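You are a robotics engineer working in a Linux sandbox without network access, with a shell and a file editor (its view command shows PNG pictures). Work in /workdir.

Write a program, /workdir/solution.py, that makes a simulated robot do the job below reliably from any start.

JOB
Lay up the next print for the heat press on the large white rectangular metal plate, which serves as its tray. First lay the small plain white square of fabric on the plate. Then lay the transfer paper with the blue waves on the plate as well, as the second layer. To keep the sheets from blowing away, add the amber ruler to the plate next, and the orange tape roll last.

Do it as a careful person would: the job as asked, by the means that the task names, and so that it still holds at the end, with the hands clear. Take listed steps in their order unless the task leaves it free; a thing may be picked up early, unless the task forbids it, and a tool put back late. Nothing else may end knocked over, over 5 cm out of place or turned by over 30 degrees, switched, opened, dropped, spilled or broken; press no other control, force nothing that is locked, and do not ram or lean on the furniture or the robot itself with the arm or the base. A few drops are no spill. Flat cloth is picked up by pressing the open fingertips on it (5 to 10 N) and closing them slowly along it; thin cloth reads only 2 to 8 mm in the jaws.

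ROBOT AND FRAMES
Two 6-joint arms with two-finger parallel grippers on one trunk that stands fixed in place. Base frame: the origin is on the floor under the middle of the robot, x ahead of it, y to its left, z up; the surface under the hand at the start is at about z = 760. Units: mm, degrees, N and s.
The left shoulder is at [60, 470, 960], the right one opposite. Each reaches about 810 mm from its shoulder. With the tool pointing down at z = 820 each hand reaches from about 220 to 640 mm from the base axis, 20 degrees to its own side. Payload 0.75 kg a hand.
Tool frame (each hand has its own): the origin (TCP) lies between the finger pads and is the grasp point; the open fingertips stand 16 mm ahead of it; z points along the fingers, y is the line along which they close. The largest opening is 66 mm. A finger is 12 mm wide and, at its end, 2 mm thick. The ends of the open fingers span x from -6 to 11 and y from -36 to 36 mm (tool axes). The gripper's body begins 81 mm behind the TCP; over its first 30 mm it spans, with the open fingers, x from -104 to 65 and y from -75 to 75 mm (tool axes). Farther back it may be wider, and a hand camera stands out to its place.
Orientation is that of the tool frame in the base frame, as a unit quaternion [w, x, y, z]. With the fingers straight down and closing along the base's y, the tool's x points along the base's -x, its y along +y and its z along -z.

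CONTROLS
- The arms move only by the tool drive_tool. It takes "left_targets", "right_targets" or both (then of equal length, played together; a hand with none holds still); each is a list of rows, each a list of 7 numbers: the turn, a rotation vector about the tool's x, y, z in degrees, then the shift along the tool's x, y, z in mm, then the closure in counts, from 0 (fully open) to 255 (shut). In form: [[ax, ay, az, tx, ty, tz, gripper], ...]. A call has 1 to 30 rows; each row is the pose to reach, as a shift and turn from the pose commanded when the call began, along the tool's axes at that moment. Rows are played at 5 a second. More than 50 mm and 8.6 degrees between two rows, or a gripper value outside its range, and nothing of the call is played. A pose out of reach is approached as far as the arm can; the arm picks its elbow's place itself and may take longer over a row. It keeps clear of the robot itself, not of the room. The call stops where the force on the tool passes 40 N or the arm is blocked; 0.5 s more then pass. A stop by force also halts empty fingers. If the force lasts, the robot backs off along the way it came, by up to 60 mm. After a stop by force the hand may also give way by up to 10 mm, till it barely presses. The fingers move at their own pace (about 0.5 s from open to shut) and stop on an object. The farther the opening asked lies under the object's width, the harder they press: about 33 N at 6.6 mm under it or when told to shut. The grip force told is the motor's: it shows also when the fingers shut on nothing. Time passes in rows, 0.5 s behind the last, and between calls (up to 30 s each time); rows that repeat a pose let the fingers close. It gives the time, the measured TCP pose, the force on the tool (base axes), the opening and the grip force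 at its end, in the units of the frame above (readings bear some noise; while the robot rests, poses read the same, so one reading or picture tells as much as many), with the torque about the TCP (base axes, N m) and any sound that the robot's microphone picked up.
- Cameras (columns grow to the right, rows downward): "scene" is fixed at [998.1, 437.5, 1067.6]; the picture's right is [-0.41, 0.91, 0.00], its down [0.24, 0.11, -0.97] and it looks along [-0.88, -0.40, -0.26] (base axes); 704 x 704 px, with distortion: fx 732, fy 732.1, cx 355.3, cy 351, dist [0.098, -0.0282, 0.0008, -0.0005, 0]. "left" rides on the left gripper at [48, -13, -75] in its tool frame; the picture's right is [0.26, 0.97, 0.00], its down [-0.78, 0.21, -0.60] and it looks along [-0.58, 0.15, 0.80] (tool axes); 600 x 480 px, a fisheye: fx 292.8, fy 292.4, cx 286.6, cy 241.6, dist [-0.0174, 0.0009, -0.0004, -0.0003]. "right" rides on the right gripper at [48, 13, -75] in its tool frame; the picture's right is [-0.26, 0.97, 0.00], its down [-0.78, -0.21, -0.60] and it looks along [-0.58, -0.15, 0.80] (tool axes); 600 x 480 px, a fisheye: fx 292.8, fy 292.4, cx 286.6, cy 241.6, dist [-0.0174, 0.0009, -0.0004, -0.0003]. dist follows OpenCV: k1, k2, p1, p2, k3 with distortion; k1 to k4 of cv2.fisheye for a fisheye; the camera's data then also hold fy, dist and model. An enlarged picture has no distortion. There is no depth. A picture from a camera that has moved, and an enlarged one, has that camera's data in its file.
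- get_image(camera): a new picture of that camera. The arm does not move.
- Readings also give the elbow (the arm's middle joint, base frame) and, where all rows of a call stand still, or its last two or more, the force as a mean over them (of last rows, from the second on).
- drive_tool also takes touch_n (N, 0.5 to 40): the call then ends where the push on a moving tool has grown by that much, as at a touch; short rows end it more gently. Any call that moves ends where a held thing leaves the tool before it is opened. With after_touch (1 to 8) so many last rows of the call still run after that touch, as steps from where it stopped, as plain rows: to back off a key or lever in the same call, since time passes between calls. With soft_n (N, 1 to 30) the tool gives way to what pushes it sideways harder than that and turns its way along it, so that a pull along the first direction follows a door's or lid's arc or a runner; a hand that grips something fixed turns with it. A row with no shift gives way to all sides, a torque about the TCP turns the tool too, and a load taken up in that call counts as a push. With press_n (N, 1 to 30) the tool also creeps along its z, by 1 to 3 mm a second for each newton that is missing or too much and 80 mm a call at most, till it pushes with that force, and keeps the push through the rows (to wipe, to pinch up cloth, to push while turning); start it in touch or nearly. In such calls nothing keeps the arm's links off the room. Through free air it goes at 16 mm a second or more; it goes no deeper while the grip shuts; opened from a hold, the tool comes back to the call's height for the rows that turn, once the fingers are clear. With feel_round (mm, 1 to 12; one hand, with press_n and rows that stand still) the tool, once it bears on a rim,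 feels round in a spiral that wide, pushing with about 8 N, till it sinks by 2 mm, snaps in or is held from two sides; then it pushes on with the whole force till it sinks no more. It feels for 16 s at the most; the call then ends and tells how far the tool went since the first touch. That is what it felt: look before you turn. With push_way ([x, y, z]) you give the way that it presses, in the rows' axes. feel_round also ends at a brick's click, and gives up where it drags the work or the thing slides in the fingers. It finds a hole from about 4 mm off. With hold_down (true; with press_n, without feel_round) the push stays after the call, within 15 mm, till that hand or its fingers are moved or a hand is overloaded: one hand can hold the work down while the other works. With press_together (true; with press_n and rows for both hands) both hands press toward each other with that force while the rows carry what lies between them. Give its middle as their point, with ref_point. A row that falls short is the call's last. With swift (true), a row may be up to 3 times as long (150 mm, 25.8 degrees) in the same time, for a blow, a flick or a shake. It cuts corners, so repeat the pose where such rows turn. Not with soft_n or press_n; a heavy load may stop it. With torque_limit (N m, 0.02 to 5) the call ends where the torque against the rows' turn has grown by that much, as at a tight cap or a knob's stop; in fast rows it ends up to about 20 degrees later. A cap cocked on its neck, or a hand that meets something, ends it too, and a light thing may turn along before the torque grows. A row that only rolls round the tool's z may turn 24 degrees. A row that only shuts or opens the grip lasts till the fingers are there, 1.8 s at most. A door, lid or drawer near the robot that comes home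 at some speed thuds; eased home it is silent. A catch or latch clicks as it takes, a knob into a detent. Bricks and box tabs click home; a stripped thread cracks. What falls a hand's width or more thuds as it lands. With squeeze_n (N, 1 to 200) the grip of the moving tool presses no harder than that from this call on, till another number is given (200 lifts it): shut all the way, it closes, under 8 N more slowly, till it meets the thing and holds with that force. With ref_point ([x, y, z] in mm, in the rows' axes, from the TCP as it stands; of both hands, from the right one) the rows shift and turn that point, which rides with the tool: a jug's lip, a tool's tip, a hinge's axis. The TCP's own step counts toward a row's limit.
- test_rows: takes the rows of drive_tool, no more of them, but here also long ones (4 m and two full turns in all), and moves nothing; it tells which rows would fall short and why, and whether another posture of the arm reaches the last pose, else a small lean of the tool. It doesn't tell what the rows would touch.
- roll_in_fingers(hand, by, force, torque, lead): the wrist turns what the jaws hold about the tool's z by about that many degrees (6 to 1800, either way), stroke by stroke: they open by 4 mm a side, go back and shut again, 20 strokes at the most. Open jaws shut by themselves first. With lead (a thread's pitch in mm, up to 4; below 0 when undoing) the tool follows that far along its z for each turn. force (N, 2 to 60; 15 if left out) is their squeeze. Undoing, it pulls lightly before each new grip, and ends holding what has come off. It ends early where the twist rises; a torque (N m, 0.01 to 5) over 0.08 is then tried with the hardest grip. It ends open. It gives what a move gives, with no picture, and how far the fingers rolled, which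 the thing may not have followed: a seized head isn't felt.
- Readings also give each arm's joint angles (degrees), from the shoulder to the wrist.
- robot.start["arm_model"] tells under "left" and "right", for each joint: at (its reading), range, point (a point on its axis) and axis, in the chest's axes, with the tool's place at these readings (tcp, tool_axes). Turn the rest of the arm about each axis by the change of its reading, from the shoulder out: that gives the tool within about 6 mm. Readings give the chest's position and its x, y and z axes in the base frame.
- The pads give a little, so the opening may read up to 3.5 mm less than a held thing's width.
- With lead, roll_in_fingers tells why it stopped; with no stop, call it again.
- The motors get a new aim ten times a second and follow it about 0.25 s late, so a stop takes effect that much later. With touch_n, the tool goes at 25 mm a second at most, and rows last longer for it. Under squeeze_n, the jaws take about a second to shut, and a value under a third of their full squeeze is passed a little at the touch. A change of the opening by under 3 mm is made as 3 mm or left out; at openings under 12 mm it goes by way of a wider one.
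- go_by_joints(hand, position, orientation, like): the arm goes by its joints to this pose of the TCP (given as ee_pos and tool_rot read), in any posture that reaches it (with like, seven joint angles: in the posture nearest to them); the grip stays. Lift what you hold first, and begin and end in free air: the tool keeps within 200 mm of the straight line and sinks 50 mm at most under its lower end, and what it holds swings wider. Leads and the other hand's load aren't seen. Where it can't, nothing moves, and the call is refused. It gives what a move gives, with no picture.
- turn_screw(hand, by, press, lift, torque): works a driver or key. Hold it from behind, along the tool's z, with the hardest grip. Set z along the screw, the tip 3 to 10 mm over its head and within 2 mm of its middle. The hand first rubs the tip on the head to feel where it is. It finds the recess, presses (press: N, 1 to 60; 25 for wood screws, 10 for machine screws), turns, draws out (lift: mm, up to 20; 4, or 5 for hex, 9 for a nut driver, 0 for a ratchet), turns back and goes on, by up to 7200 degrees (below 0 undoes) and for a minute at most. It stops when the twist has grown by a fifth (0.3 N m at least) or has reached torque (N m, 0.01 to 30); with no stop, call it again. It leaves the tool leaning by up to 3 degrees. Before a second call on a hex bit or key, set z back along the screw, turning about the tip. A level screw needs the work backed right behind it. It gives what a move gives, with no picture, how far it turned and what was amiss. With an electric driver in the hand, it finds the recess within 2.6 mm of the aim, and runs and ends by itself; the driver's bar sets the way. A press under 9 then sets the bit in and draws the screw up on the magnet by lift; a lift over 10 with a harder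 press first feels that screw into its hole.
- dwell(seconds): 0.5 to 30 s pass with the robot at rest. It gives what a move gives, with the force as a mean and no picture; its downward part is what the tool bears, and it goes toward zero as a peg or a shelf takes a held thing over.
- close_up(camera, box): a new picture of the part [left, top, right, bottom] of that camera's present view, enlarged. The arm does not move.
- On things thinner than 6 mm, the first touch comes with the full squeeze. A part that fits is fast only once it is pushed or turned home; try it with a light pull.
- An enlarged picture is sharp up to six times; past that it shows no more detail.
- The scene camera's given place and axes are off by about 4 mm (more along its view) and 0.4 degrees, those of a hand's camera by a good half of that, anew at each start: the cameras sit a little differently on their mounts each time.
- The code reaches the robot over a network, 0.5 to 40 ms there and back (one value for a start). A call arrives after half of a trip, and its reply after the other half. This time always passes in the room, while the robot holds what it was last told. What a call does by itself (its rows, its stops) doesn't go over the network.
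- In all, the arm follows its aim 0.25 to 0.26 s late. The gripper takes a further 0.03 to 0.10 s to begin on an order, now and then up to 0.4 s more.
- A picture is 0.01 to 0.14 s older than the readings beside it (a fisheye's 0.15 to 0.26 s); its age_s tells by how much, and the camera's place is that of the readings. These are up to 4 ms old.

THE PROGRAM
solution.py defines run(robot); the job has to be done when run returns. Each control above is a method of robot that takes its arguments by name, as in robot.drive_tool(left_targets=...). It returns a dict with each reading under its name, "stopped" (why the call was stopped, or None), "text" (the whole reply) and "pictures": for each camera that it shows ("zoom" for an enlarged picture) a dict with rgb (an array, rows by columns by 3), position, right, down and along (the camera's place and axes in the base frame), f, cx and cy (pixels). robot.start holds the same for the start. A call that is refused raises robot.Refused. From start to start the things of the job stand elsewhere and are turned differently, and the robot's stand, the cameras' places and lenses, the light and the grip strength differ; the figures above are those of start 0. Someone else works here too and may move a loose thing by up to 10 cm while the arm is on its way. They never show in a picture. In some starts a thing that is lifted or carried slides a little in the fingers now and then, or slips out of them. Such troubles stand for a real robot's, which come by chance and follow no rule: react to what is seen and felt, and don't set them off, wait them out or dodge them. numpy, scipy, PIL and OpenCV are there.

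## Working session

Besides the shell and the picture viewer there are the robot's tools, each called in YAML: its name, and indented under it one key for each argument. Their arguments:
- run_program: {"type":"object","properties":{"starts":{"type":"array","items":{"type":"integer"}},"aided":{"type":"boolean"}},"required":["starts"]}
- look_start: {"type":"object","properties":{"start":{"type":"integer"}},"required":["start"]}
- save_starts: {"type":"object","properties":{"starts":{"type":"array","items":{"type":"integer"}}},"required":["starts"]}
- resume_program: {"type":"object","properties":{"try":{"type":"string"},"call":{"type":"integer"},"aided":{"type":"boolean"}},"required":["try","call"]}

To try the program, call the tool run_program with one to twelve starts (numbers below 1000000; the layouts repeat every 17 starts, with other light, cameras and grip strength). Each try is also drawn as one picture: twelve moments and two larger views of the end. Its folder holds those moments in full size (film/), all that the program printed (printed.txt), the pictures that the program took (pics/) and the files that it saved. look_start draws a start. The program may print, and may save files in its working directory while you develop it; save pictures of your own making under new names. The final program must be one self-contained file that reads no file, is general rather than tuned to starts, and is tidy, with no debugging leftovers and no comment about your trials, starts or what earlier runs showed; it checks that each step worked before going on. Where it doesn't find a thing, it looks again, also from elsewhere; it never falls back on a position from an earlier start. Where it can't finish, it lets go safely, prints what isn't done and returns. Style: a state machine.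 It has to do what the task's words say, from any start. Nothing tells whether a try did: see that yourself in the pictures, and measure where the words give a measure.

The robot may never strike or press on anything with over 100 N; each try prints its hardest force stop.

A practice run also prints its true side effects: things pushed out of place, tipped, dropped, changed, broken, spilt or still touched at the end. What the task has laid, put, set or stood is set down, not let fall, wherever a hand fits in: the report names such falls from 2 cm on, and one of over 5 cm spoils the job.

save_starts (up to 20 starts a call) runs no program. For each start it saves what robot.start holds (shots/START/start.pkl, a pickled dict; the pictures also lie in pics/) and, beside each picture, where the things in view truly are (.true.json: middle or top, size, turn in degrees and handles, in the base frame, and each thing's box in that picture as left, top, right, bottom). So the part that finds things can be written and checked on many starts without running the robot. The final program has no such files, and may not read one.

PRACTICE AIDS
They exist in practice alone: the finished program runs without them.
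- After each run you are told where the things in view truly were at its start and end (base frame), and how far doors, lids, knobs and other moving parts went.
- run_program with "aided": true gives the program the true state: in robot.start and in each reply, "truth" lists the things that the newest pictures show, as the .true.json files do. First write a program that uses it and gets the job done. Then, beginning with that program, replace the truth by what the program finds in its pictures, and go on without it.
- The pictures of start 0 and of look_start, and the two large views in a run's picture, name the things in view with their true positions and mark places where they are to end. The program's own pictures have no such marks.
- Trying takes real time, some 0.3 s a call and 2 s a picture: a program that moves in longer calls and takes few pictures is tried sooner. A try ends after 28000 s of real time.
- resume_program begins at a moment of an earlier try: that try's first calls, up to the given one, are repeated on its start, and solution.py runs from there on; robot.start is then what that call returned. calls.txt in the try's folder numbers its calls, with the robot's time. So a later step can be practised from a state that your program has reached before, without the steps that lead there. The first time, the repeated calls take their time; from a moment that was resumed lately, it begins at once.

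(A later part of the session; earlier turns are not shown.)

run_program:
  starts: [612,613,614,615,616,617,618,619,620,621,622,623]
  aided: false

```text
start 612: the program ran to its end; ended at 235 s after 120 calls; force stops 0; side effects: none; picture: runs/036_start612/film.png
truly, at the start (base frame, mm): blank fabric patch middle [440.0, -140.0, 761.0], its own corners [[397.0, -98.0, 761.0], [403.0, -188.0, 761.0], [483.0, -182.0, 761.0], [477.0, -92.0, 761.0]], 100% lying open; blank photo plate middle [339.0, 118.0, 761.0], turned 104.0 degrees; wave transfer middle [320.0, -140.0, 760.0], its own corners [[275.0, -86.0, 760.0], [266.0, -185.0, 760.0], [365.0, -194.0, 760.0], [374.0, -95.0, 760.0]], 100% lying open; amber ruler middle [454.0, 289.0, 761.0], turned 92.0 degrees; heat tape roll middle [335.0, 309.0, 766.0], turned -4.0 degrees; flower transfer middle [570.0, 420.0, 760.0], its own corners [[515.0, 464.0, 760.0], [526.0, 365.0, 760.0], [625.0, 376.0, 760.0], [614.0, 475.0, 760.0]], 100% lying open; lint roller middle [523.0, 204.0, 786.0], turned -86.0 degrees; sticky roll middle [526.0, 150.0, 786.0], turned to 0.0 degrees (shut 0.0, open 360.0)
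truly, at the end (base frame, mm): blank fabric patch middle [347.0, 116.0, 762.0], its own corners [[288.0, 124.0, 762.0], [346.0, 56.0, 765.0], [407.0, 107.0, 762.0], [349.0, 176.0, 762.0]], 100% lying open; blank photo plate middle [339.0, 118.0, 761.0], turned 104.0 degrees; wave transfer middle [336.0, 121.0, 764.0], its own corners [[308.0, 61.0, 762.0], [397.0, 90.0, 761.0], [368.0, 184.0, 763.0], [273.0, 151.0, 763.0]], 100% lying open; amber ruler middle [333.0, 139.0, 764.0], turned -166.0 degrees; heat tape roll middle [338.0, 108.0, 775.0], turned -20.0 degrees; flower transfer middle [570.0, 420.0, 760.0], its own corners [[515.0, 464.0, 760.0], [526.0, 365.0, 760.0], [625.0, 376.0, 760.0], [614.0, 475.0, 760.0]], 100% lying open; lint roller middle [523.0, 204.0, 786.0], turned -86.0 degrees; sticky roll middle [526.0, 150.0, 786.0], turned to 0.0 degrees (shut 0.0, open 360.0)
truly, parts that move: sticky roll turns from 0 (shut) to 360 (open) degrees: 0 at the start, 0 to 0 on the way, 0 at the end
The print is laid up.

start 613: the program ran to its end; ended at 226 s after 115 calls; force stops 0; side effects: none; picture: runs/036_start613/film.png
truly, at the start (base frame, mm): blank fabric patch middle [490.0, -40.0, 761.0], its own corners [[447.0, 2.0, 761.0], [453.0, -88.0, 761.0], [533.0, -82.0, 761.0], [527.0, 8.0, 761.0]], 100% lying open; blank photo plate middle [401.0, 129.0, 761.0], turned 114.0 degrees; wave transfer middle [370.0, -40.0, 760.0], its own corners [[325.0, 14.0, 760.0], [316.0, -86.0, 760.0], [415.0, -94.0, 760.0], [424.0, 5.0, 760.0]], 100% lying open; amber ruler middle [435.0, 509.0, 761.0], turned -166.0 degrees; heat tape roll middle [356.0, 376.0, 766.0], turned -86.0 degrees; lint roller middle [573.0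, 322.0, 786.0], turned -86.0 degrees; sticky roll middle [576.0, 268.0, 786.0], turned to 0.0 degrees (shut 0.0, open 360.0); flower transfer middle [620.0, 520.0, 760.0], its own corners [[565.0, 564.0, 760.0], [576.0, 465.0, 760.0], [675.0, 475.0, 760.0], [665.0, 575.0, 760.0]], 100% lying open
truly, at the end (base frame, mm): blank fabric patch middle [401.0, 127.0, 762.0], its own corners [[421.0, 183.0, 762.0], [343.0, 141.0, 762.0], [381.0, 71.0, 763.0], [460.0, 113.0, 762.0]], 100% lying open; blank photo plate middle [401.0, 129.0, 761.0], turned 114.0 degrees; wave transfer middle [398.0, 133.0, 764.0], its own corners [[384.0, 68.0, 761.0], [462.0, 113.0, 762.0], [416.0, 200.0, 762.0], [330.0, 149.0, 762.0]], 100% lying open; amber ruler middle [390.0, 150.0, 765.0], turned -159.0 degrees; heat tape roll middle [404.0, 119.0, 775.0], turned -121.0 degrees; lint roller middle [573.0, 322.0, 786.0], turned -86.0 degrees; flower transfer middle [620.0, 520.0, 760.0], its own corners [[565.0, 564.0, 760.0], [576.0, 465.0, 760.0], [675.0, 475.0, 760.0], [665.0, 575.0, 760.0]], 100% lying open; sticky roll middle [576.0, 268.0, 786.0], turned to 0.0 degrees (shut 0.0, open 360.0)
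truly, parts that move: sticky roll turns from 0 (shut) to 360 (open) degrees: 0 at the start, 0 to 0 on the way, 0 at the end
The print is laid up.

start 614: the program ran to its end; ended at 253 s after 132 calls; force stops 0; side effects: none; picture: runs/036_start614/film.png
truly, at the start (base frame, mm): blank fabric patch middle [490.0, -90.0, 761.0], its own corners [[447.0, -48.0, 761.0], [453.0, -138.0, 761.0], [533.0, -132.0, 761.0], [527.0, -42.0, 761.0]], 100% lying open; blank photo plate middle [512.0, 50.0, 761.0], turned -90.0 degrees; wave transfer middle [370.0, -90.0, 760.0], its own corners [[325.0, -36.0, 760.0], [316.0, -135.0, 760.0], [415.0, -144.0, 760.0], [424.0, -45.0, 760.0]], 100% lying open; amber ruler middle [582.0, 220.0, 761.0], turned -90.0 degrees; heat tape roll middle [489.0, 180.0, 766.0], turned 37.0 degrees; lint roller middle [685.0, 110.0, 786.0], turned -86.0 degrees; sticky roll middle [688.0, 56.0, 786.0], turned to 0.0 degrees (shut 0.0, open 360.0)
truly, at the end (base frame, mm): blank fabric patch middle [512.0, 52.0, 762.0], its own corners [[537.0, 107.0, 762.0], [456.0, 71.0, 762.0], [487.0, -2.0, 762.0], [569.0, 34.0, 765.0]], 100% lying open; blank photo plate middle [512.0, 50.0, 761.0], turned -90.0 degrees; wave transfer middle [510.0, 53.0, 764.0], its own corners [[467.0, 3.0, 761.0], [557.0, 4.0, 761.0], [559.0, 103.0, 763.0], [459.0, 100.0, 763.0]], 99% lying open; amber ruler middle [512.0, 71.0, 765.0], turned -2.0 degrees; heat tape roll middle [512.0, 39.0, 775.0], turned -1.0 degrees; flower transfer middle [620.0, 470.0, 760.0], its own corners [[565.0, 514.0, 760.0], [576.0, 415.0, 760.0], [675.0, 426.0, 760.0], [664.0, 525.0, 760.0]], 100% lying open
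truly, parts that move: sticky roll turns from 0 (shut) to 360 (open) degrees: 0 at the start, 0 to 0 on the way, 0 at the end
The print is laid up.

start 615: the program ran to its end; ended at 209 s after 109 calls; force stops 0; side effects: none; picture: runs/036_start615/film.png
truly, at the start (base frame, mm): blank fabric patch middle [490.0, -40.0, 761.0], its own corners [[447.0, 2.0, 761.0], [453.0, -88.0, 761.0], [533.0, -82.0, 761.0], [527.0, 8.0, 761.0]], 100% lying open; blank photo plate middle [346.0, 215.0, 761.0], turned -11.0 degrees; wave transfer middle [370.0, -40.0, 760.0], its own corners [[325.0, 14.0, 760.0], [316.0, -85.0, 760.0], [415.0, -94.0, 760.0], [424.0, 5.0, 760.0]], 100% lying open; amber ruler middle [438.0, 559.0, 761.0], turned -124.0 degrees; heat tape roll middle [332.0, 423.0, 766.0], turned -46.0 degrees; lint roller middle [573.0, 329.0, 786.0], turned -86.0 degrees; sticky roll middle [576.0, 275.0, 786.0], turned to 0.0 degrees (shut 0.0, open 360.0); flower transfer middle [620.0, 520.0, 760.0], its own corners [[565.0, 564.0, 760.0], [576.0, 465.0, 760.0], [675.0, 476.0, 760.0], [664.0, 575.0, 760.0]], 100% lying open
truly, at the end (base frame, mm): blank fabric patch middle [346.0, 212.0, 762.0], its own corners [[321.0, 265.0, 765.0], [294.0, 180.0, 762.0], [371.0, 157.0, 762.0], [397.0, 243.0, 762.0]], 100% lying open; blank photo plate middle [346.0, 215.0, 761.0], turned -11.0 degrees; wave transfer middle [345.0, 215.0, 764.0], its own corners [[305.0, 268.0, 761.0], [287.0, 181.0, 761.0], [384.0, 157.0, 763.0], [402.0, 255.0, 763.0]], 97% lying open; amber ruler middle [367.0, 211.0, 765.0], turned 79.0 degrees; heat tape roll middle [332.0, 217.0, 775.0], turned -50.0 degrees; lint roller middle [573.0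, 329.0, 786.0], turned -86.0 degrees; flower transfer middle [620.0, 520.0, 760.0], its own corners [[565.0, 564.0, 760.0], [576.0, 465.0, 760.0], [675.0, 476.0, 760.0], [664.0, 575.0, 760.0]], 100% lying open; sticky roll middle [576.0, 275.0, 786.0], turned to 0.0 degrees (shut 0.0, open 360.0)
truly, parts that move: sticky roll turns from 0 (shut) to 360 (open) degrees: 0 at the start, 0 to 0 on the way, 0 at the end
The print is laid up.

start 616: the program ran to its end; ended at 205 s after 109 calls; force stops 0; side effects: none; picture: runs/036_start616/film.png
truly, at the start (base frame, mm): blank fabric patch middle [440.0, -140.0, 761.0], its own corners [[397.0, -98.0, 761.0], [403.0, -188.0, 761.0], [483.0, -182.0, 761.0], [477.0, -92.0, 761.0]], 100% lying open; blank photo plate middle [339.0, 19.0, 761.0], turned 121.0 degrees; wave transfer middle [320.0, -140.0, 760.0], its own corners [[275.0, -86.0, 760.0], [266.0, -186.0, 760.0], [365.0, -194.0, 760.0], [374.0, -95.0, 760.0]], 100% lying open; amber ruler middle [416.0, 234.0, 761.0], turned -151.0 degrees; heat tape roll middle [255.0, 268.0, 766.0], turned 37.0 degrees; lint roller middle [523.0, 106.0, 786.0], turned -86.0 degrees; sticky roll middle [526.0, 52.0, 786.0], turned to 0.0 degrees (shut 0.0, open 360.0); flower transfer middle [570.0, 420.0, 760.0], its own corners [[515.0, 464.0, 760.0], [526.0, 365.0, 760.0], [625.0, 375.0, 760.0], [615.0, 475.0, 760.0]], 100% lying open
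truly, at the end (base frame, mm): blank fabric patch middle [333.0, 32.0, 762.0], its own corners [[274.0, 43.0, 762.0], [329.0, -28.0, 762.0], [392.0, 21.0, 762.0], [336.0, 91.0, 763.0]], 100% lying open; blank photo plate middle [339.0, 19.0, 761.0], turned 121.0 degrees; wave transfer middle [340.0, 20.0, 764.0], its own corners [[357.0, 88.0, 763.0], [272.0, 36.0, 763.0], [326.0, -47.0, 761.0], [406.0, 2.0, 761.0]], 100% lying open; amber ruler middle [326.0, 41.0, 764.0], turned -150.0 degrees; heat tape roll middle [345.0, 8.0, 774.0], turned -1.0 degrees; flower transfer middle [570.0, 420.0, 760.0], its own corners [[515.0, 464.0, 760.0], [526.0, 365.0, 760.0], [625.0, 375.0, 760.0], [615.0, 475.0, 760.0]], 100% lying open; lint roller middle [523.0, 106.0, 786.0], turned -86.0 degrees
truly, parts that move: sticky roll turns from 0 (shut) to 360 (open) degrees: 0 at the start, 0 to 0 on the way, 0 at the end
The print is laid up.

start 617: the program ran to its end; ended at 507 s after 291 calls; force stops 0; side effects: none; picture: runs/036_start617/film.png
truly, at the start (base frame, mm): blank fabric patch middle [490.0, -40.0, 761.0], its own corners [[447.0, 2.0, 761.0], [453.0, -88.0, 761.0], [533.0, -82.0, 761.0], [527.0, 8.0, 761.0]], 100% lying open; blank photo plate middle [389.0, 114.0, 761.0], turned 82.0 degrees; wave transfer middle [370.0, -40.0, 760.0], its own corners [[325.0, 14.0, 760.0], [316.0, -86.0, 760.0], [415.0, -94.0, 760.0], [424.0, 5.0, 760.0]], 100% lying open; amber ruler middle [440.0, 492.0, 761.0], turned -42.0 degrees; heat tape roll middle [395.0, 283.0, 766.0], turned -12.0 degrees; lint roller middle [573.0, 247.0, 786.0], turned -86.0 degrees; sticky roll middle [576.0, 193.0, 786.0], turned to 0.0 degrees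 (shut 0.0, open 360.0); flower transfer middle [620.0, 520.0, 760.0], its own corners [[565.0, 564.0, 760.0], [576.0, 465.0, 760.0], [675.0, 475.0, 760.0], [665.0, 575.0, 760.0]], 100% lying open
truly, at the end (base frame, mm): blank fabric patch middle [364.0, 130.0, 764.0], its own corners [[337.0, 87.0, 764.0], [415.0, 129.0, 762.0], [358.0, 177.0, 762.0], [358.0, 98.0, 765.0]], 67% lying open; blank photo plate middle [389.0, 114.0, 761.0], turned 82.0 degrees; wave transfer middle [378.0, 114.0, 770.0], its own corners [[320.0, 131.0, 786.0], [368.0, 68.0, 768.0], [437.0, 89.0, 781.0], [396.0, 176.0, 764.0]], 83% lying open; amber ruler middle [392.0, 143.0, 772.0], turned -12.0 degrees; heat tape roll middle [380.0, 104.0, 779.0], turned -114.0 degrees; flower transfer middle [620.0, 520.0, 760.0], its own corners [[565.0, 564.0, 760.0], [576.0, 465.0, 760.0], [675.0, 475.0, 760.0], [665.0, 575.0, 760.0]], 100% lying open; lint roller middle [573.0, 247.0, 786.0], turned -86.0 degrees; sticky roll middle [576.0, 193.0, 786.0], turned to 0.0 degrees (shut 0.0, open 360.0)
truly, parts that move: sticky roll turns from 0 (shut) to 360 (open) degrees: 0 at the start, 0 to 0 on the way, 0 at the end
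The print is laid up.

start 618: the program ran to its end; ended at 211 s after 115 calls; force stops 0; side effects: none; picture: runs/036_start618/film.png
truly, at the start (base frame, mm): blank fabric patch middle [490.0, -40.0, 761.0], its own corners [[447.0, 2.0, 761.0], [453.0, -88.0, 761.0], [533.0, -82.0, 761.0], [527.0, 8.0, 761.0]], 100% lying open; blank photo plate middle [367.0, 104.0, 761.0], turned 72.0 degrees; wave transfer middle [370.0, -40.0, 760.0], its own corners [[325.0, 14.0, 760.0], [316.0, -85.0, 760.0], [415.0, -94.0, 760.0], [424.0, 5.0, 760.0]], 100% lying open; amber ruler middle [498.0, 255.0, 761.0], turned -80.0 degrees; heat tape roll middle [351.0, 292.0, 766.0], turned 173.0 degrees; lint roller middle [616.0, 160.0, 786.0], turned -86.0 degrees; flower transfer middle [620.0, 520.0, 760.0], its own corners [[565.0, 564.0, 760.0], [576.0, 465.0, 760.0], [675.0, 476.0, 760.0], [664.0, 575.0, 760.0]], 100% lying open; sticky roll middle [619.0, 106.0, 786.0], turned to 0.0 degrees (shut 0.0, open 360.0)
truly, at the end (base frame, mm): blank fabric patch middle [372.0, 103.0, 762.0], its own corners [[320.0, 74.0, 762.0], [407.0, 54.0, 763.0], [425.0, 131.0, 762.0], [338.0, 152.0, 762.0]], 100% lying open; blank photo plate middle [367.0, 104.0, 761.0], turned 72.0 degrees; wave transfer middle [368.0, 106.0, 764.0], its own corners [[311.0, 70.0, 761.0], [398.0, 46.0, 761.0], [429.0, 140.0, 763.0], [332.0, 166.0, 762.0]], 100% lying open; amber ruler middle [373.0, 129.0, 765.0], turned -19.0 degrees; heat tape roll middle [360.0, 94.0, 775.0], turned 104.0 degrees; flower transfer middle [620.0, 520.0, 760.0], its own corners [[565.0, 564.0, 760.0], [576.0, 465.0, 760.0], [675.0, 476.0, 760.0], [664.0, 575.0, 760.0]],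 100% lying open
truly, parts that move: sticky roll turns from 0 (shut) to 360 (open) degrees: 0 at the start, 0 to 0 on the way, 0 at the end
The print is laid up.

start 619: the program ran to its end; ended at 223 s after 117 calls; force stops 0; side effects: none; picture: runs/036_start619/film.png
truly, at the start (base frame, mm): blank fabric patch middle [440.0, -40.0, 761.0], its own corners [[397.0, 2.0, 761.0], [403.0, -88.0, 761.0], [483.0, -82.0, 761.0], [477.0, 8.0, 761.0]], 100% lying open; blank photo plate middle [385.0, 150.0, 761.0], turned 74.0 degrees; wave transfer middle [320.0, -40.0, 760.0], its own corners [[275.0, 14.0, 760.0], [266.0, -85.0, 760.0], [365.0, -94.0, 760.0], [374.0, 5.0, 760.0]], 100% lying open; amber ruler middle [437.0, 456.0, 761.0], turned -33.0 degrees; heat tape roll middle [254.0, 387.0, 766.0], turned -177.0 degrees; lint roller middle [523.0, 225.0, 786.0], turned -86.0 degrees; flower transfer middle [570.0, 520.0, 760.0], its own corners [[515.0, 564.0, 760.0], [526.0, 465.0, 760.0], [625.0, 476.0, 760.0], [614.0, 575.0, 760.0]], 100% lying open; sticky roll middle [526.0, 171.0, 786.0], turned to 0.0 degrees (shut 0.0, open 360.0)
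truly, at the end (base frame, mm): blank fabric patch middle [382.0, 161.0, 763.0], its own corners [[342.0, 156.0, 762.0], [419.0, 146.0, 762.0], [386.0, 209.0, 762.0], [383.0, 135.0, 762.0]], 51% lying open; blank photo plate middle [385.0, 150.0, 761.0], turned 74.0 degrees; wave transfer middle [380.0, 147.0, 766.0], its own corners [[322.0, 110.0, 761.0], [414.0, 88.0, 761.0], [440.0, 182.0, 761.0], [342.0, 206.0, 764.0]], 100% lying open; amber ruler middle [388.0, 170.0, 767.0], turned -18.0 degrees; heat tape roll middle [380.0, 134.0, 776.0], turned 87.0 degrees; flower transfer middle [570.0, 520.0, 760.0], its own corners [[515.0, 564.0, 760.0], [526.0, 465.0, 760.0], [625.0, 476.0, 760.0], [614.0, 575.0, 760.0]], 100% lying open; lint roller middle [523.0, 225.0, 786.0], turned -86.0 degrees; sticky roll middle [526.0, 171.0, 786.0], turned to 0.0 degrees (shut 0.0, open 360.0)
truly, parts that move: sticky roll turns from 0 (shut) to 360 (open) degrees: 0 at the start, 0 to 0 on the way, 0 at the end
The print is laid up.

start 620: the program ran to its end; ended at 223 s after 112 calls; force stops 0; side effects: none; picture: runs/036_start620/film.png
truly, at the start (base frame, mm): blank fabric patch middle [440.0, -90.0, 761.0], its own corners [[397.0, -48.0, 761.0], [403.0, -138.0, 761.0], [483.0, -132.0, 761.0], [477.0, -42.0, 761.0]], 100% lying open; blank photo plate middle [431.0, 50.0, 761.0], turned -90.0 degrees; wave transfer middle [320.0, -90.0, 760.0], its own corners [[275.0, -36.0, 760.0], [266.0, -136.0, 760.0], [365.0, -144.0, 760.0], [374.0, -45.0, 760.0]], 100% lying open; amber ruler middle [501.0, 220.0, 761.0], turned -90.0 degrees; heat tape roll middle [362.0, 201.0, 766.0], turned 175.0 degrees; lint roller middle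 [604.0, 110.0, 786.0], turned -86.0 degrees; flower transfer middle [570.0, 470.0, 760.0], its own corners [[515.0, 514.0, 760.0], [526.0, 415.0, 760.0], [625.0, 425.0, 760.0], [615.0, 525.0, 760.0]], 100% lying open; sticky roll middle [607.0, 56.0, 786.0], turned to 0.0 degrees (shut 0.0, open 360.0)
truly, at the end (base frame, mm): blank fabric patch middle [433.0, 54.0, 762.0], its own corners [[476.0, 95.0, 762.0], [387.0, 93.0, 762.0], [389.0, 13.0, 762.0], [479.0, 15.0, 762.0]], 100% lying open; blank photo plate middle [431.0, 50.0, 761.0], turned -90.0 degrees; wave transfer middle [428.0, 47.0, 766.0], its own corners [[389.0, 1.0, 762.0], [471.0, -2.0, 761.0], [476.0, 97.0, 764.0], [376.0, 92.0, 762.0]], 93% lying open; amber ruler middle [427.0, 78.0, 766.0], turned -1.0 degrees; heat tape roll middle [432.0, 41.0, 775.0], turned 134.0 degrees; flower transfer middle [570.0, 470.0, 760.0], its own corners [[515.0, 514.0, 760.0], [526.0, 415.0, 760.0], [625.0, 425.0, 760.0], [615.0, 525.0, 760.0]], 100% lying open
truly, parts that move: sticky roll turns from 0 (shut) to 360 (open) degrees: 0 at the start, 0 to 0 on the way, 0 at the end
The print is laid up.

start 621: the program ran to its end; ended at 215 s after 113 calls; force stops 0; side effects: none; picture: runs/036_start621/film.png
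truly, at the start (base frame, mm): blank fabric patch middle [440.0, -90.0, 761.0], its own corners [[397.0, -48.0, 761.0], [403.0, -138.0, 761.0], [483.0, -132.0, 761.0], [477.0, -42.0, 761.0]], 100% lying open; blank photo plate middle [439.0, 51.0, 761.0], turned 81.0 degrees; wave transfer middle [320.0, -90.0, 760.0], its own corners [[275.0, -36.0, 760.0], [266.0, -136.0, 760.0], [365.0, -144.0, 760.0], [374.0, -45.0, 760.0]], 100% lying open; amber ruler middle [425.0, 323.0, 761.0], turned 21.0 degrees; heat tape roll middle [249.0, 213.0, 766.0], turned 136.0 degrees; sticky roll middle [589.0, 56.0, 786.0], turned to 0.0 degrees (shut 0.0, open 360.0); lint roller middle [586.0, 110.0, 786.0], turned -86.0 degrees; flower transfer middle [570.0, 470.0, 760.0], its own corners [[515.0, 514.0, 760.0], [526.0, 415.0, 760.0], [625.0, 425.0, 760.0], [615.0, 525.0, 760.0]], 100% lying open
truly, at the end (base frame, mm): blank fabric patch middle [447.0, 57.0, 762.0], its own corners [[421.0, 111.0, 762.0], [397.0, 25.0, 764.0], [473.0, 4.0, 763.0], [498.0, 89.0, 762.0]], 100% lying open; blank photo plate middle [439.0, 51.0, 761.0], turned 81.0 degrees; wave transfer middle [439.0, 55.0, 764.0], its own corners [[391.0, 10.0, 761.0], [484.0, 3.0, 763.0], [491.0, 102.0, 763.0], [391.0, 106.0, 763.0]], 100% lying open; amber ruler middle [437.0, 67.0, 764.0], turned -10.0 degrees; heat tape roll middle [436.0, 38.0, 776.0], turned 46.0 degrees; flower transfer middle [570.0, 470.0, 760.0], its own corners [[515.0, 514.0, 760.0], [526.0, 415.0, 760.0], [625.0, 425.0, 760.0], [615.0, 525.0, 760.0]], 100% lying open
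truly, parts that move: sticky roll turns from 0 (shut) to 360 (open) degrees: 0 at the start, 0 to 0 on the way, 0 at the end
The print is laid up.

start 622: the program ran to its end; ended at 208 s after 111 calls; force stops 0; side effects: none; picture: runs/036_start622/film.png
truly, at the start (base frame, mm): blank fabric patch middle [490.0, -90.0, 761.0], its own corners [[447.0, -48.0, 761.0], [453.0, -138.0, 761.0], [533.0, -132.0, 761.0], [527.0, -42.0, 761.0]], 100% lying open; blank photo plate middle [447.0, 50.0, 761.0], turned -90.0 degrees; wave transfer middle [370.0, -90.0, 760.0], its own corners [[325.0, -36.0, 760.0], [316.0, -136.0, 760.0], [415.0, -144.0, 760.0], [424.0, -45.0, 760.0]], 100% lying open; amber ruler middle [468.0, 295.0, 761.0], turned -19.0 degrees; heat tape roll middle [437.0, 181.0, 766.0], turned -81.0 degrees; sticky roll middle [623.0, 56.0, 786.0], turned to 0.0 degrees (shut 0.0, open 360.0); lint roller middle [620.0, 110.0, 786.0], turned -86.0 degrees
truly, at the end (base frame, mm): blank fabric patch middle [447.0, 43.0, 762.0], its own corners [[481.0, 92.0, 762.0], [394.0, 72.0, 762.0], [412.0, -6.0, 762.0], [499.0, 14.0, 762.0]], 100% lying open; blank photo plate middle [447.0, 50.0, 761.0], turned -90.0 degrees; wave transfer middle [442.0, 50.0, 764.0], its own corners [[395.0, 2.0, 762.0], [488.0, -1.0, 761.0], [491.0, 98.0, 763.0], [391.0, 98.0, 762.0]], 100% lying open; amber ruler middle [444.0, 71.0, 764.0], turned 0.0 degrees; heat tape roll middle [448.0, 36.0, 775.0], turned -126.0 degrees; flower transfer middle [620.0, 470.0, 760.0], its own corners [[565.0, 514.0, 760.0], [576.0, 415.0, 760.0], [675.0, 425.0, 760.0], [665.0, 525.0, 760.0]], 100% lying open
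truly, parts that move: sticky roll turns from 0 (shut) to 360 (open) degrees: 0 at the start, 0 to 0 on the way, 0 at the end
The print is laid up.

start 623: the program ran to its end; ended at 227 s after 114 calls; force stops 0; side effects: none; picture: runs/036_start623/film.png
truly, at the start (base frame, mm): blank fabric patch middle [440.0, -140.0, 761.0], its own corners [[397.0, -98.0, 761.0], [403.0, -188.0, 761.0], [483.0, -182.0, 761.0], [477.0, -92.0, 761.0]], 100% lying open; blank photo plate middle [426.0, 43.0, 761.0], turned 89.0 degrees; wave transfer middle [320.0, -140.0, 760.0], its own corners [[275.0, -86.0, 760.0], [266.0, -186.0, 760.0], [365.0, -194.0, 760.0], [374.0, -95.0, 760.0]], 100% lying open; amber ruler middle [442.0, 324.0, 761.0], turned -143.0 degrees; heat tape roll middle [287.0, 267.0, 766.0], turned -113.0 degrees; lint roller middle [523.0, 153.0, 786.0], turned -86.0 degrees; sticky roll middle [526.0, 99.0, 786.0], turned to 0.0 degrees (shut 0.0, open 360.0); flower transfer middle [570.0, 420.0, 760.0], its own corners [[515.0, 464.0, 760.0], [526.0, 365.0, 760.0], [625.0, 375.0, 760.0], [615.0, 475.0, 760.0]], 100% lying open
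truly, at the end (base frame, mm): blank fabric patch middle [418.0, 61.0, 762.0], its own corners [[468.0, 94.0, 762.0], [380.0, 106.0, 765.0], [368.0, 27.0, 762.0], [457.0, 15.0, 762.0]], 100% lying open; blank photo plate middle [426.0, 43.0, 761.0], turned 89.0 degrees; wave transfer middle [422.0, 46.0, 765.0], its own corners [[470.0, 88.0, 764.0], [381.0, 98.0, 771.0], [370.0, 1.0, 761.0], [470.0, -3.0, 761.0]], 95% lying open; amber ruler middle [424.0, 21.0, 765.0], turned -179.0 degrees; heat tape roll middle [427.0, 53.0, 777.0], turned -147.0 degrees; flower transfer middle [570.0, 420.0, 760.0], its own corners [[515.0, 464.0, 760.0], [526.0, 365.0, 760.0], [625.0, 375.0, 760.0], [615.0, 475.0, 760.0]], 100% lying open; lint roller middle [523.0, 153.0, 786.0], turned -86.0 degrees
truly, parts that move: sticky roll turns from 0 (shut) to 360 (open) degrees: 0 at the start, 0 to 0 on the way, 0 at the end
The print is laid up.
```

```bash
cd /workdir; ls; ls runs | tail -20; md5sum solution.py; ls runs/036_start617; cat runs/036_start617/printed.txt
```

```text
dev
pics
runs
shots
solution.py
src
src_bak1
start0
033_start403
034_start405
034_start406
034_start409
034_start410
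034_start412
034_start413
035_start410
036_start612
036_start613
036_start614
036_start615
036_start616
036_start617
036_start618
036_start619
036_start620
036_start621
036_start622
036_start623
1c4c1e3ed2ad84ed5c8ff529bb593815  solution.py
calls.txt
film
film.png
pics
printed.txt
solution.py
The print is laid up.
```

```bash
cd /workdir; cat src/60_job.py
```

```text
# ---------------------------------------------------------------- the job

class State(Enum):
    SURVEY = auto()
    PLAN = auto()
    APPROACH = auto()
    RECALIBRATE = auto()
    DRAG = auto()
    GRASP = auto()
    CARRY = auto()
    LAY = auto()
    RECOVER = auto()
    CHECK = auto()
    FINISH = auto()
    DONE = auto()


TRAVEL = 95.0                   # fingertip height that clears everything on the table
RELEASE = {FABRIC: 6.0, PAPER: 6.0, RULER: 6.0, TAPE: 9.0}      # fingertip height for letting go on the plate
HELD_WIDTH = {FABRIC: (0.4, 12.0), PAPER: (0.4, 10.0), RULER: (22.0, 33.0), TAPE: (3.5, 14.0)}
PINCH_FORCE = 8.0
MOST_TRIES, MOST_DRAGS = 12, 3                                  # for each thing
SPOTS = [np.array([x, y]) for x in (320.0, 500.0) for y in (-150.0, 100.0, 330.0, 540.0)]


class Job:
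    def __init__(self, robot):
        self.robot = robot
        belief = Belief()
        self.arms = {side: Arm(robot, side, belief) for side in ("left", "right")}
        self.table = Table(robot, belief, self.arms)
        self.planner = Planner(self.table)
        self.task = None                            # the plan being worked through
        self.busy = None                            # the arm that is out over the table
        self.sound = 0                              # how many layers, from the bottom, lie as they should
        self.tries, self.drags, self.misses = Counter(), Counter(), Counter()

    def run(self):
        state = State.SURVEY
        while state is not State.DONE:
            try:
                state = getattr(self, state.name.lower())()
            except self.robot.Refused as refusal:
                print(f"A call was refused in {state.name}: {refusal}")
                state = {State.FINISH: State.DONE}.get(state, State.FINISH)
        missing = LAYERS[self.sound:]
        print("Not done: " + ", ".join(kind.name for kind in missing) if missing else "The print is laid up.")

    # -- getting about

    @staticmethod
    def rise(arm):
        return arm.move(arm.pose.at(TRAVEL), pace=20.0) if arm.pose.height < TRAVEL - 15.0 else None

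    def park(self, arm):
        pose = Pose(330.0, 40.0 + 440.0 * arm.sign, 220.0, -15.0 * arm.sign, 5.0)
        if not arm.near(pose, 30.0, 10.0):
            self.rise(arm)
            arm.move(pose, pace=45.0)

    def travel(self, arm, pose):
        """Take an empty hand to a pose high over the table, with the other one out of its way."""
        for other in self.arms.values():
            if other is not arm:
                self.park(other)
        self.busy = arm
        return self.rise(arm) or arm.move(pose, pace=45.0)

    def inspect(self, point, height=210.0):
        """Look at a spot of the table with the handier arm. Returns the things seen."""
        def distance(arm):
            return np.linalg.norm(point - arm.shoulder[:2]) - 120.0 * (arm is self.busy)

        for arm in sorted(self.arms.values(), key=distance):
            pose = lookout(arm, point, height)
            if pose:
                self.rise(arm)
                arm.opening = FULL_OPEN
                self.travel(arm, pose)
                return self.table.look(arm.side)
        return self.table.look("scene")

    def seek(self, kind):
        """Look for a thing: first where it was, then ever farther from there."""
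        table = self.table
        if kind not in table.known:
            table.look("scene")
        last = table.place(kind)[:2]
        spots = sorted(SPOTS, key=lambda spot: np.linalg.norm(spot - last))
        for count, spot in enumerate([last] + spots + [spot + (70.0, -110.0) for spot in spots]):
            if kind in table.known:
                break
            self.inspect(spot)
            if kind not in table.known and self.tries[kind]:
                table.locate_roughly(kind, 130.0 + 30.0 * count)
        return kind in table.known

    @staticmethod
    def holds(arm):
        low, high = HELD_WIDTH.get(arm.load, (0.0, 0.0))
        return low < arm.width < high

    def let_go(self, arm):
        """Open the fingers a little and draw them up, clear of what they held."""
        pose = arm.pose
        if arm.load:
            self.table.expect(arm.load, arm.grip.place_held(pose))
        if arm.load is PAPER and self.holds(arm):
            # The finger that stands on the paper keeps its place, or it would push the sheets along.
            outward = pose.xy - self.table.place(PAPER)[:2]
            outward *= 14.0 / np.linalg.norm(outward)
            arm.follow([pose.shifted(share * outward) for share in np.linspace(0.0, 1.0, 7)[1:]], opening=30.0)
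        elif arm.opening == 0.0:
            arm.set_fingers(arm.width + (30.0 if arm.load in SHEETS else 14.0))
        arm.load = None
        if pose.height < 30.0:
            arm.move(arm.pose.backed(45.0), pace=10.0)

    def lies_well(self, kind):
        """Whether, by the latest picture of the plate, a thing lies on it as it should."""
        table = self.table
        if kind is FABRIC:
            # White on white does not show: let go over the plate, it lies there if none of it is seen beside it.
            return kind in table.laid or (kind not in table.known and PLATE.depth(table.on_plate(kind)[:2]) > 0.0)
        if kind is PAPER:
            spot = table.print_on_plate()
            return spot is not None and (PLATE.depth(spot) > 35.0 or not table.locate_roughly(kind))
        return kind in table.known and table.overhang(kind) < 8.0 and abs(table.on_plate(kind)[1]) < 42.0

    # -- states

    def survey(self):
        table = self.table
        table.look("scene", "right", "left", pictures=self.robot.start["pictures"])
        for kind in (PLATE, *reversed(LAYERS)):
            self.seek(kind)
        for group in ((RULER, TAPE), SHEETS):
            middle = np.mean([table.place(kind)[:2] for kind in (PLATE, PLATE, *group)], axis=0)
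            self.inspect(middle + (60.0, 0.0))
        return State.PLAN

    def plan(self):
        """Choose the next errand: lay the next thing, or clear the way to one that has slid off its place."""
        if self.sound == len(LAYERS):
            return State.FINISH
        laid = self.table.laid
        errand, kind = (Errand.SET_ASIDE, laid[-1]) if len(laid) > self.sound else (Errand.LAY, LAYERS[self.sound])
        if self.tries[kind] >= MOST_TRIES or not (self.seek(PLATE) and self.seek(kind)):
            return State.FINISH
        self.tries[kind] += 1
        self.task = self.planner.plan(errand, kind, self.drags[kind] < MOST_DRAGS)
        return State.APPROACH if self.task else State.FINISH

    def approach(self):
        """Come down on the thing in stages, and look again at each."""
        task, table = self.task, self.table
        arm, kind, planned = task.arm, task.kind, task.pick(table)
        self.rise(arm)
        arm.opening = task.grip.opening
        if self.travel(arm, planned.at(TRAVEL)):
            return State.RECOVER
        low = table.base(kind) + kind.thickness + 10.0
        # A folded or tilted thing matches no outline, so after a recalibration its rough place has to do.
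        sure = self.misses[kind] >= 2
        for stage in range(7):
            sure = kind in table.look(arm.side) or sure
            pick = task.pick(table)
            if kind not in table.known or np.linalg.norm(pick.xy - planned.xy) > 20.0 or (stage and not sure):
                break
            if stage % 2 == 0 and stage and np.linalg.norm(pick.backed(arm.pose.height).xy - arm.pose.xy) < 6.0:
                return State.DRAG if task.errand is Errand.DRAG else State.GRASP
            height, within = (low, (2.5, 0.5)) if stage % 2 else (40.0, None)
            if arm.move(pick.backed(height), pace=15.0, within=within):
                return State.RECOVER
        self.misses[kind] += 1
        return State.PLAN if self.misses[kind] % 2 else State.RECALIBRATE

    def recalibrate(self):
        """The hand keeps missing the thing: learn its errors anew, from higher up."""
        self.task.arm.forget_errors()
        self.table.look("scene")
        self.inspect(self.table.place(self.task.kind)[:2])
        return State.PLAN

    def drag(self):
        task, table = self.task, self.table
        arm, kind = task.arm, task.kind
        self.drags[kind] += 1
        if arm.move(task.pick(table).backed(kind.thickness + 4.0), pace=6.0) or arm.press(3.0):
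            return State.RECOVER
        start = arm.pose
        way = task.put(table).xy - start.xy
        arm.follow([start.shifted(share * way) for share in np.linspace(0.05, 1.0, 20)], **arm.bearing_down(3.0))
        table.expect(kind, task.grip.place_held(arm.pose), table.shapes[kind])
        arm.ease()
        self.let_go(arm)
        return State.CHECK

    def grasp(self):
        task, table = self.task, self.table
        arm, kind, pick = task.arm, task.kind, task.pick(table)
        base = min(table.base(kind), STACK_HEIGHT + 1.0)
        if arm.move(pick.backed(base + 4.0), pace=6.0):
            return State.RECOVER
        if kind in SHEETS:
            arm.press(PINCH_FORCE)
            for _ in range(4):
                miss = pick.roll - arm.pose.roll
                if abs(miss) < 0.15:
                    break
                arm.press(PINCH_FORCE, rows=2, roll=miss)
            for _ in range(3):
                if not arm.press(PINCH_FORCE, 0.0):
                    break
        elif base:
            # On the sheets the fingers close without bearing down, so as not to pinch them up too.
            if kind is RULER:
                arm.press(1.0)
                arm.ease()
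            arm.set_fingers(0.0)
        else:
            arm.press(2.0)
            arm.press(2.0, 0.0, rows=4)
        arm.ease()
        arm.load, arm.grip = kind, task.grip
        if kind is PAPER:
            table.creases.add(round(bearing(task.grip.held)) % 360)
        if not self.holds(arm):
            return State.RECOVER
        if not base and abs(arm.pose.height) < 7.0:
            arm.note_touch(0.0)
        if kind in table.laid:
            table.laid.remove(kind)
        # What lies close by an obstacle may reach under it, and is first lifted only a little.
        hemmed = kind not in SHEETS and table.clearance(rim_points(kind, table.place(kind), 20.0), KINDS) < 5.0
        if arm.move(arm.pose.at(10.0 if hemmed else task.hover(table).height), pace=12.0) or not self.holds(arm):
            return State.RECOVER
        table.look(arm.side)
        return State.CARRY

    def carry(self):
        table, arm = self.table, self.task.arm
        for _ in range(4):
            task = replace(self.task, grip=arm.grip)
            if strain(arm, task.put(table)) == math.inf:
                task = self.planner.best_berth(task)[1]
                if not task:
                    return State.RECOVER
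            aim = task.hover(table)
            for pose in self.planner.route(task):
                if arm.move(pose, pace=25.0) or not self.holds(arm):
                    return State.RECOVER
            if PLATE not in table.look(arm.side):
                table.look("scene")
            self.task = task = replace(task, grip=arm.grip)
            if np.linalg.norm(task.hover(table).xy - aim.xy) < 10.0:
                break
        return State.LAY

    def lay(self):
        task, table = self.task, self.table
        arm, kind, put = task.arm, task.kind, task.put(table)
        release = RELEASE[kind] if task.errand is Errand.LAY else 3.0
        steps = [(task.hover(table).at(HANG[kind]), 12.0, None)] if kind in SHEETS else []
        if kind is FABRIC:
            # Trailing over the plate for the last stretch, it straightens out behind the fingers.
            steps += [(task.short_of_put(table, 40.0).backed(22.0), 8.0, None),
                      (put.backed(14.0), 8.0, (2.5, 0.8)), (put.backed(release), 5.0, None)]
        else:
            height, within = (14.0, (2.5, 0.8)) if kind is PAPER else (release + 10.0, (1.5, 0.5))
            steps += [(put.backed(height), 8.0, within), (put.backed(release), 5.0, (1.7, 0.8))]
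        for pose, pace, within in steps:
            if arm.move(pose, pace=pace, within=within) or not self.holds(arm):
                return State.RECOVER
        table.look(arm.side)
        if kind is FABRIC:
            arm.press(2.0)
            arm.press(2.0, task.grip.opening + 4.0, rows=6)
            arm.ease()
        self.let_go(arm)
        return State.CHECK

    def recover(self):
        """A step has failed: set down what is still held, and get the hand clear."""
        arm = self.task.arm
        if self.holds(arm) and arm.pose.height > 15.0:
            arm.move(arm.pose.at(12.0), pace=8.0)
        self.let_go(arm)
        return State.CHECK

    def check(self):
        """See where the thing last handled has come to lie, and that those under it are still in place."""
        table, kind = self.table, self.task.kind
        if kind in SHEETS:
            table.known.discard(kind)
        spots = [PLATE] if PLATE.depth(table.on_plate(kind)[:2]) > 0.0 else [kind, PLATE]
        for spot in spots:
            self.inspect(table.place(spot)[:2], 170.0)
            for lost in {kind, *table.laid[len(SHEETS):]} - table.known:
                table.locate_roughly(lost)
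        if LAYERS.index(kind) == len(table.laid) == self.sound and self.lies_well(kind):
            table.laid.append(kind)
            table.known.add(kind)
        faulty = (level for level, layer in enumerate(table.laid) if not self.lies_well(layer))
        self.sound = next(faulty, len(table.laid))
        if len(table.laid) == self.sound + 1:
            table.known -= {table.laid.pop()} & set(SHEETS)
        return State.PLAN

    def finish(self):
        for arm in self.arms.values():
            if arm.load:
                self.recover()
            self.park(arm)
        return State.DONE


def run(robot):
    Job(robot).run()
```

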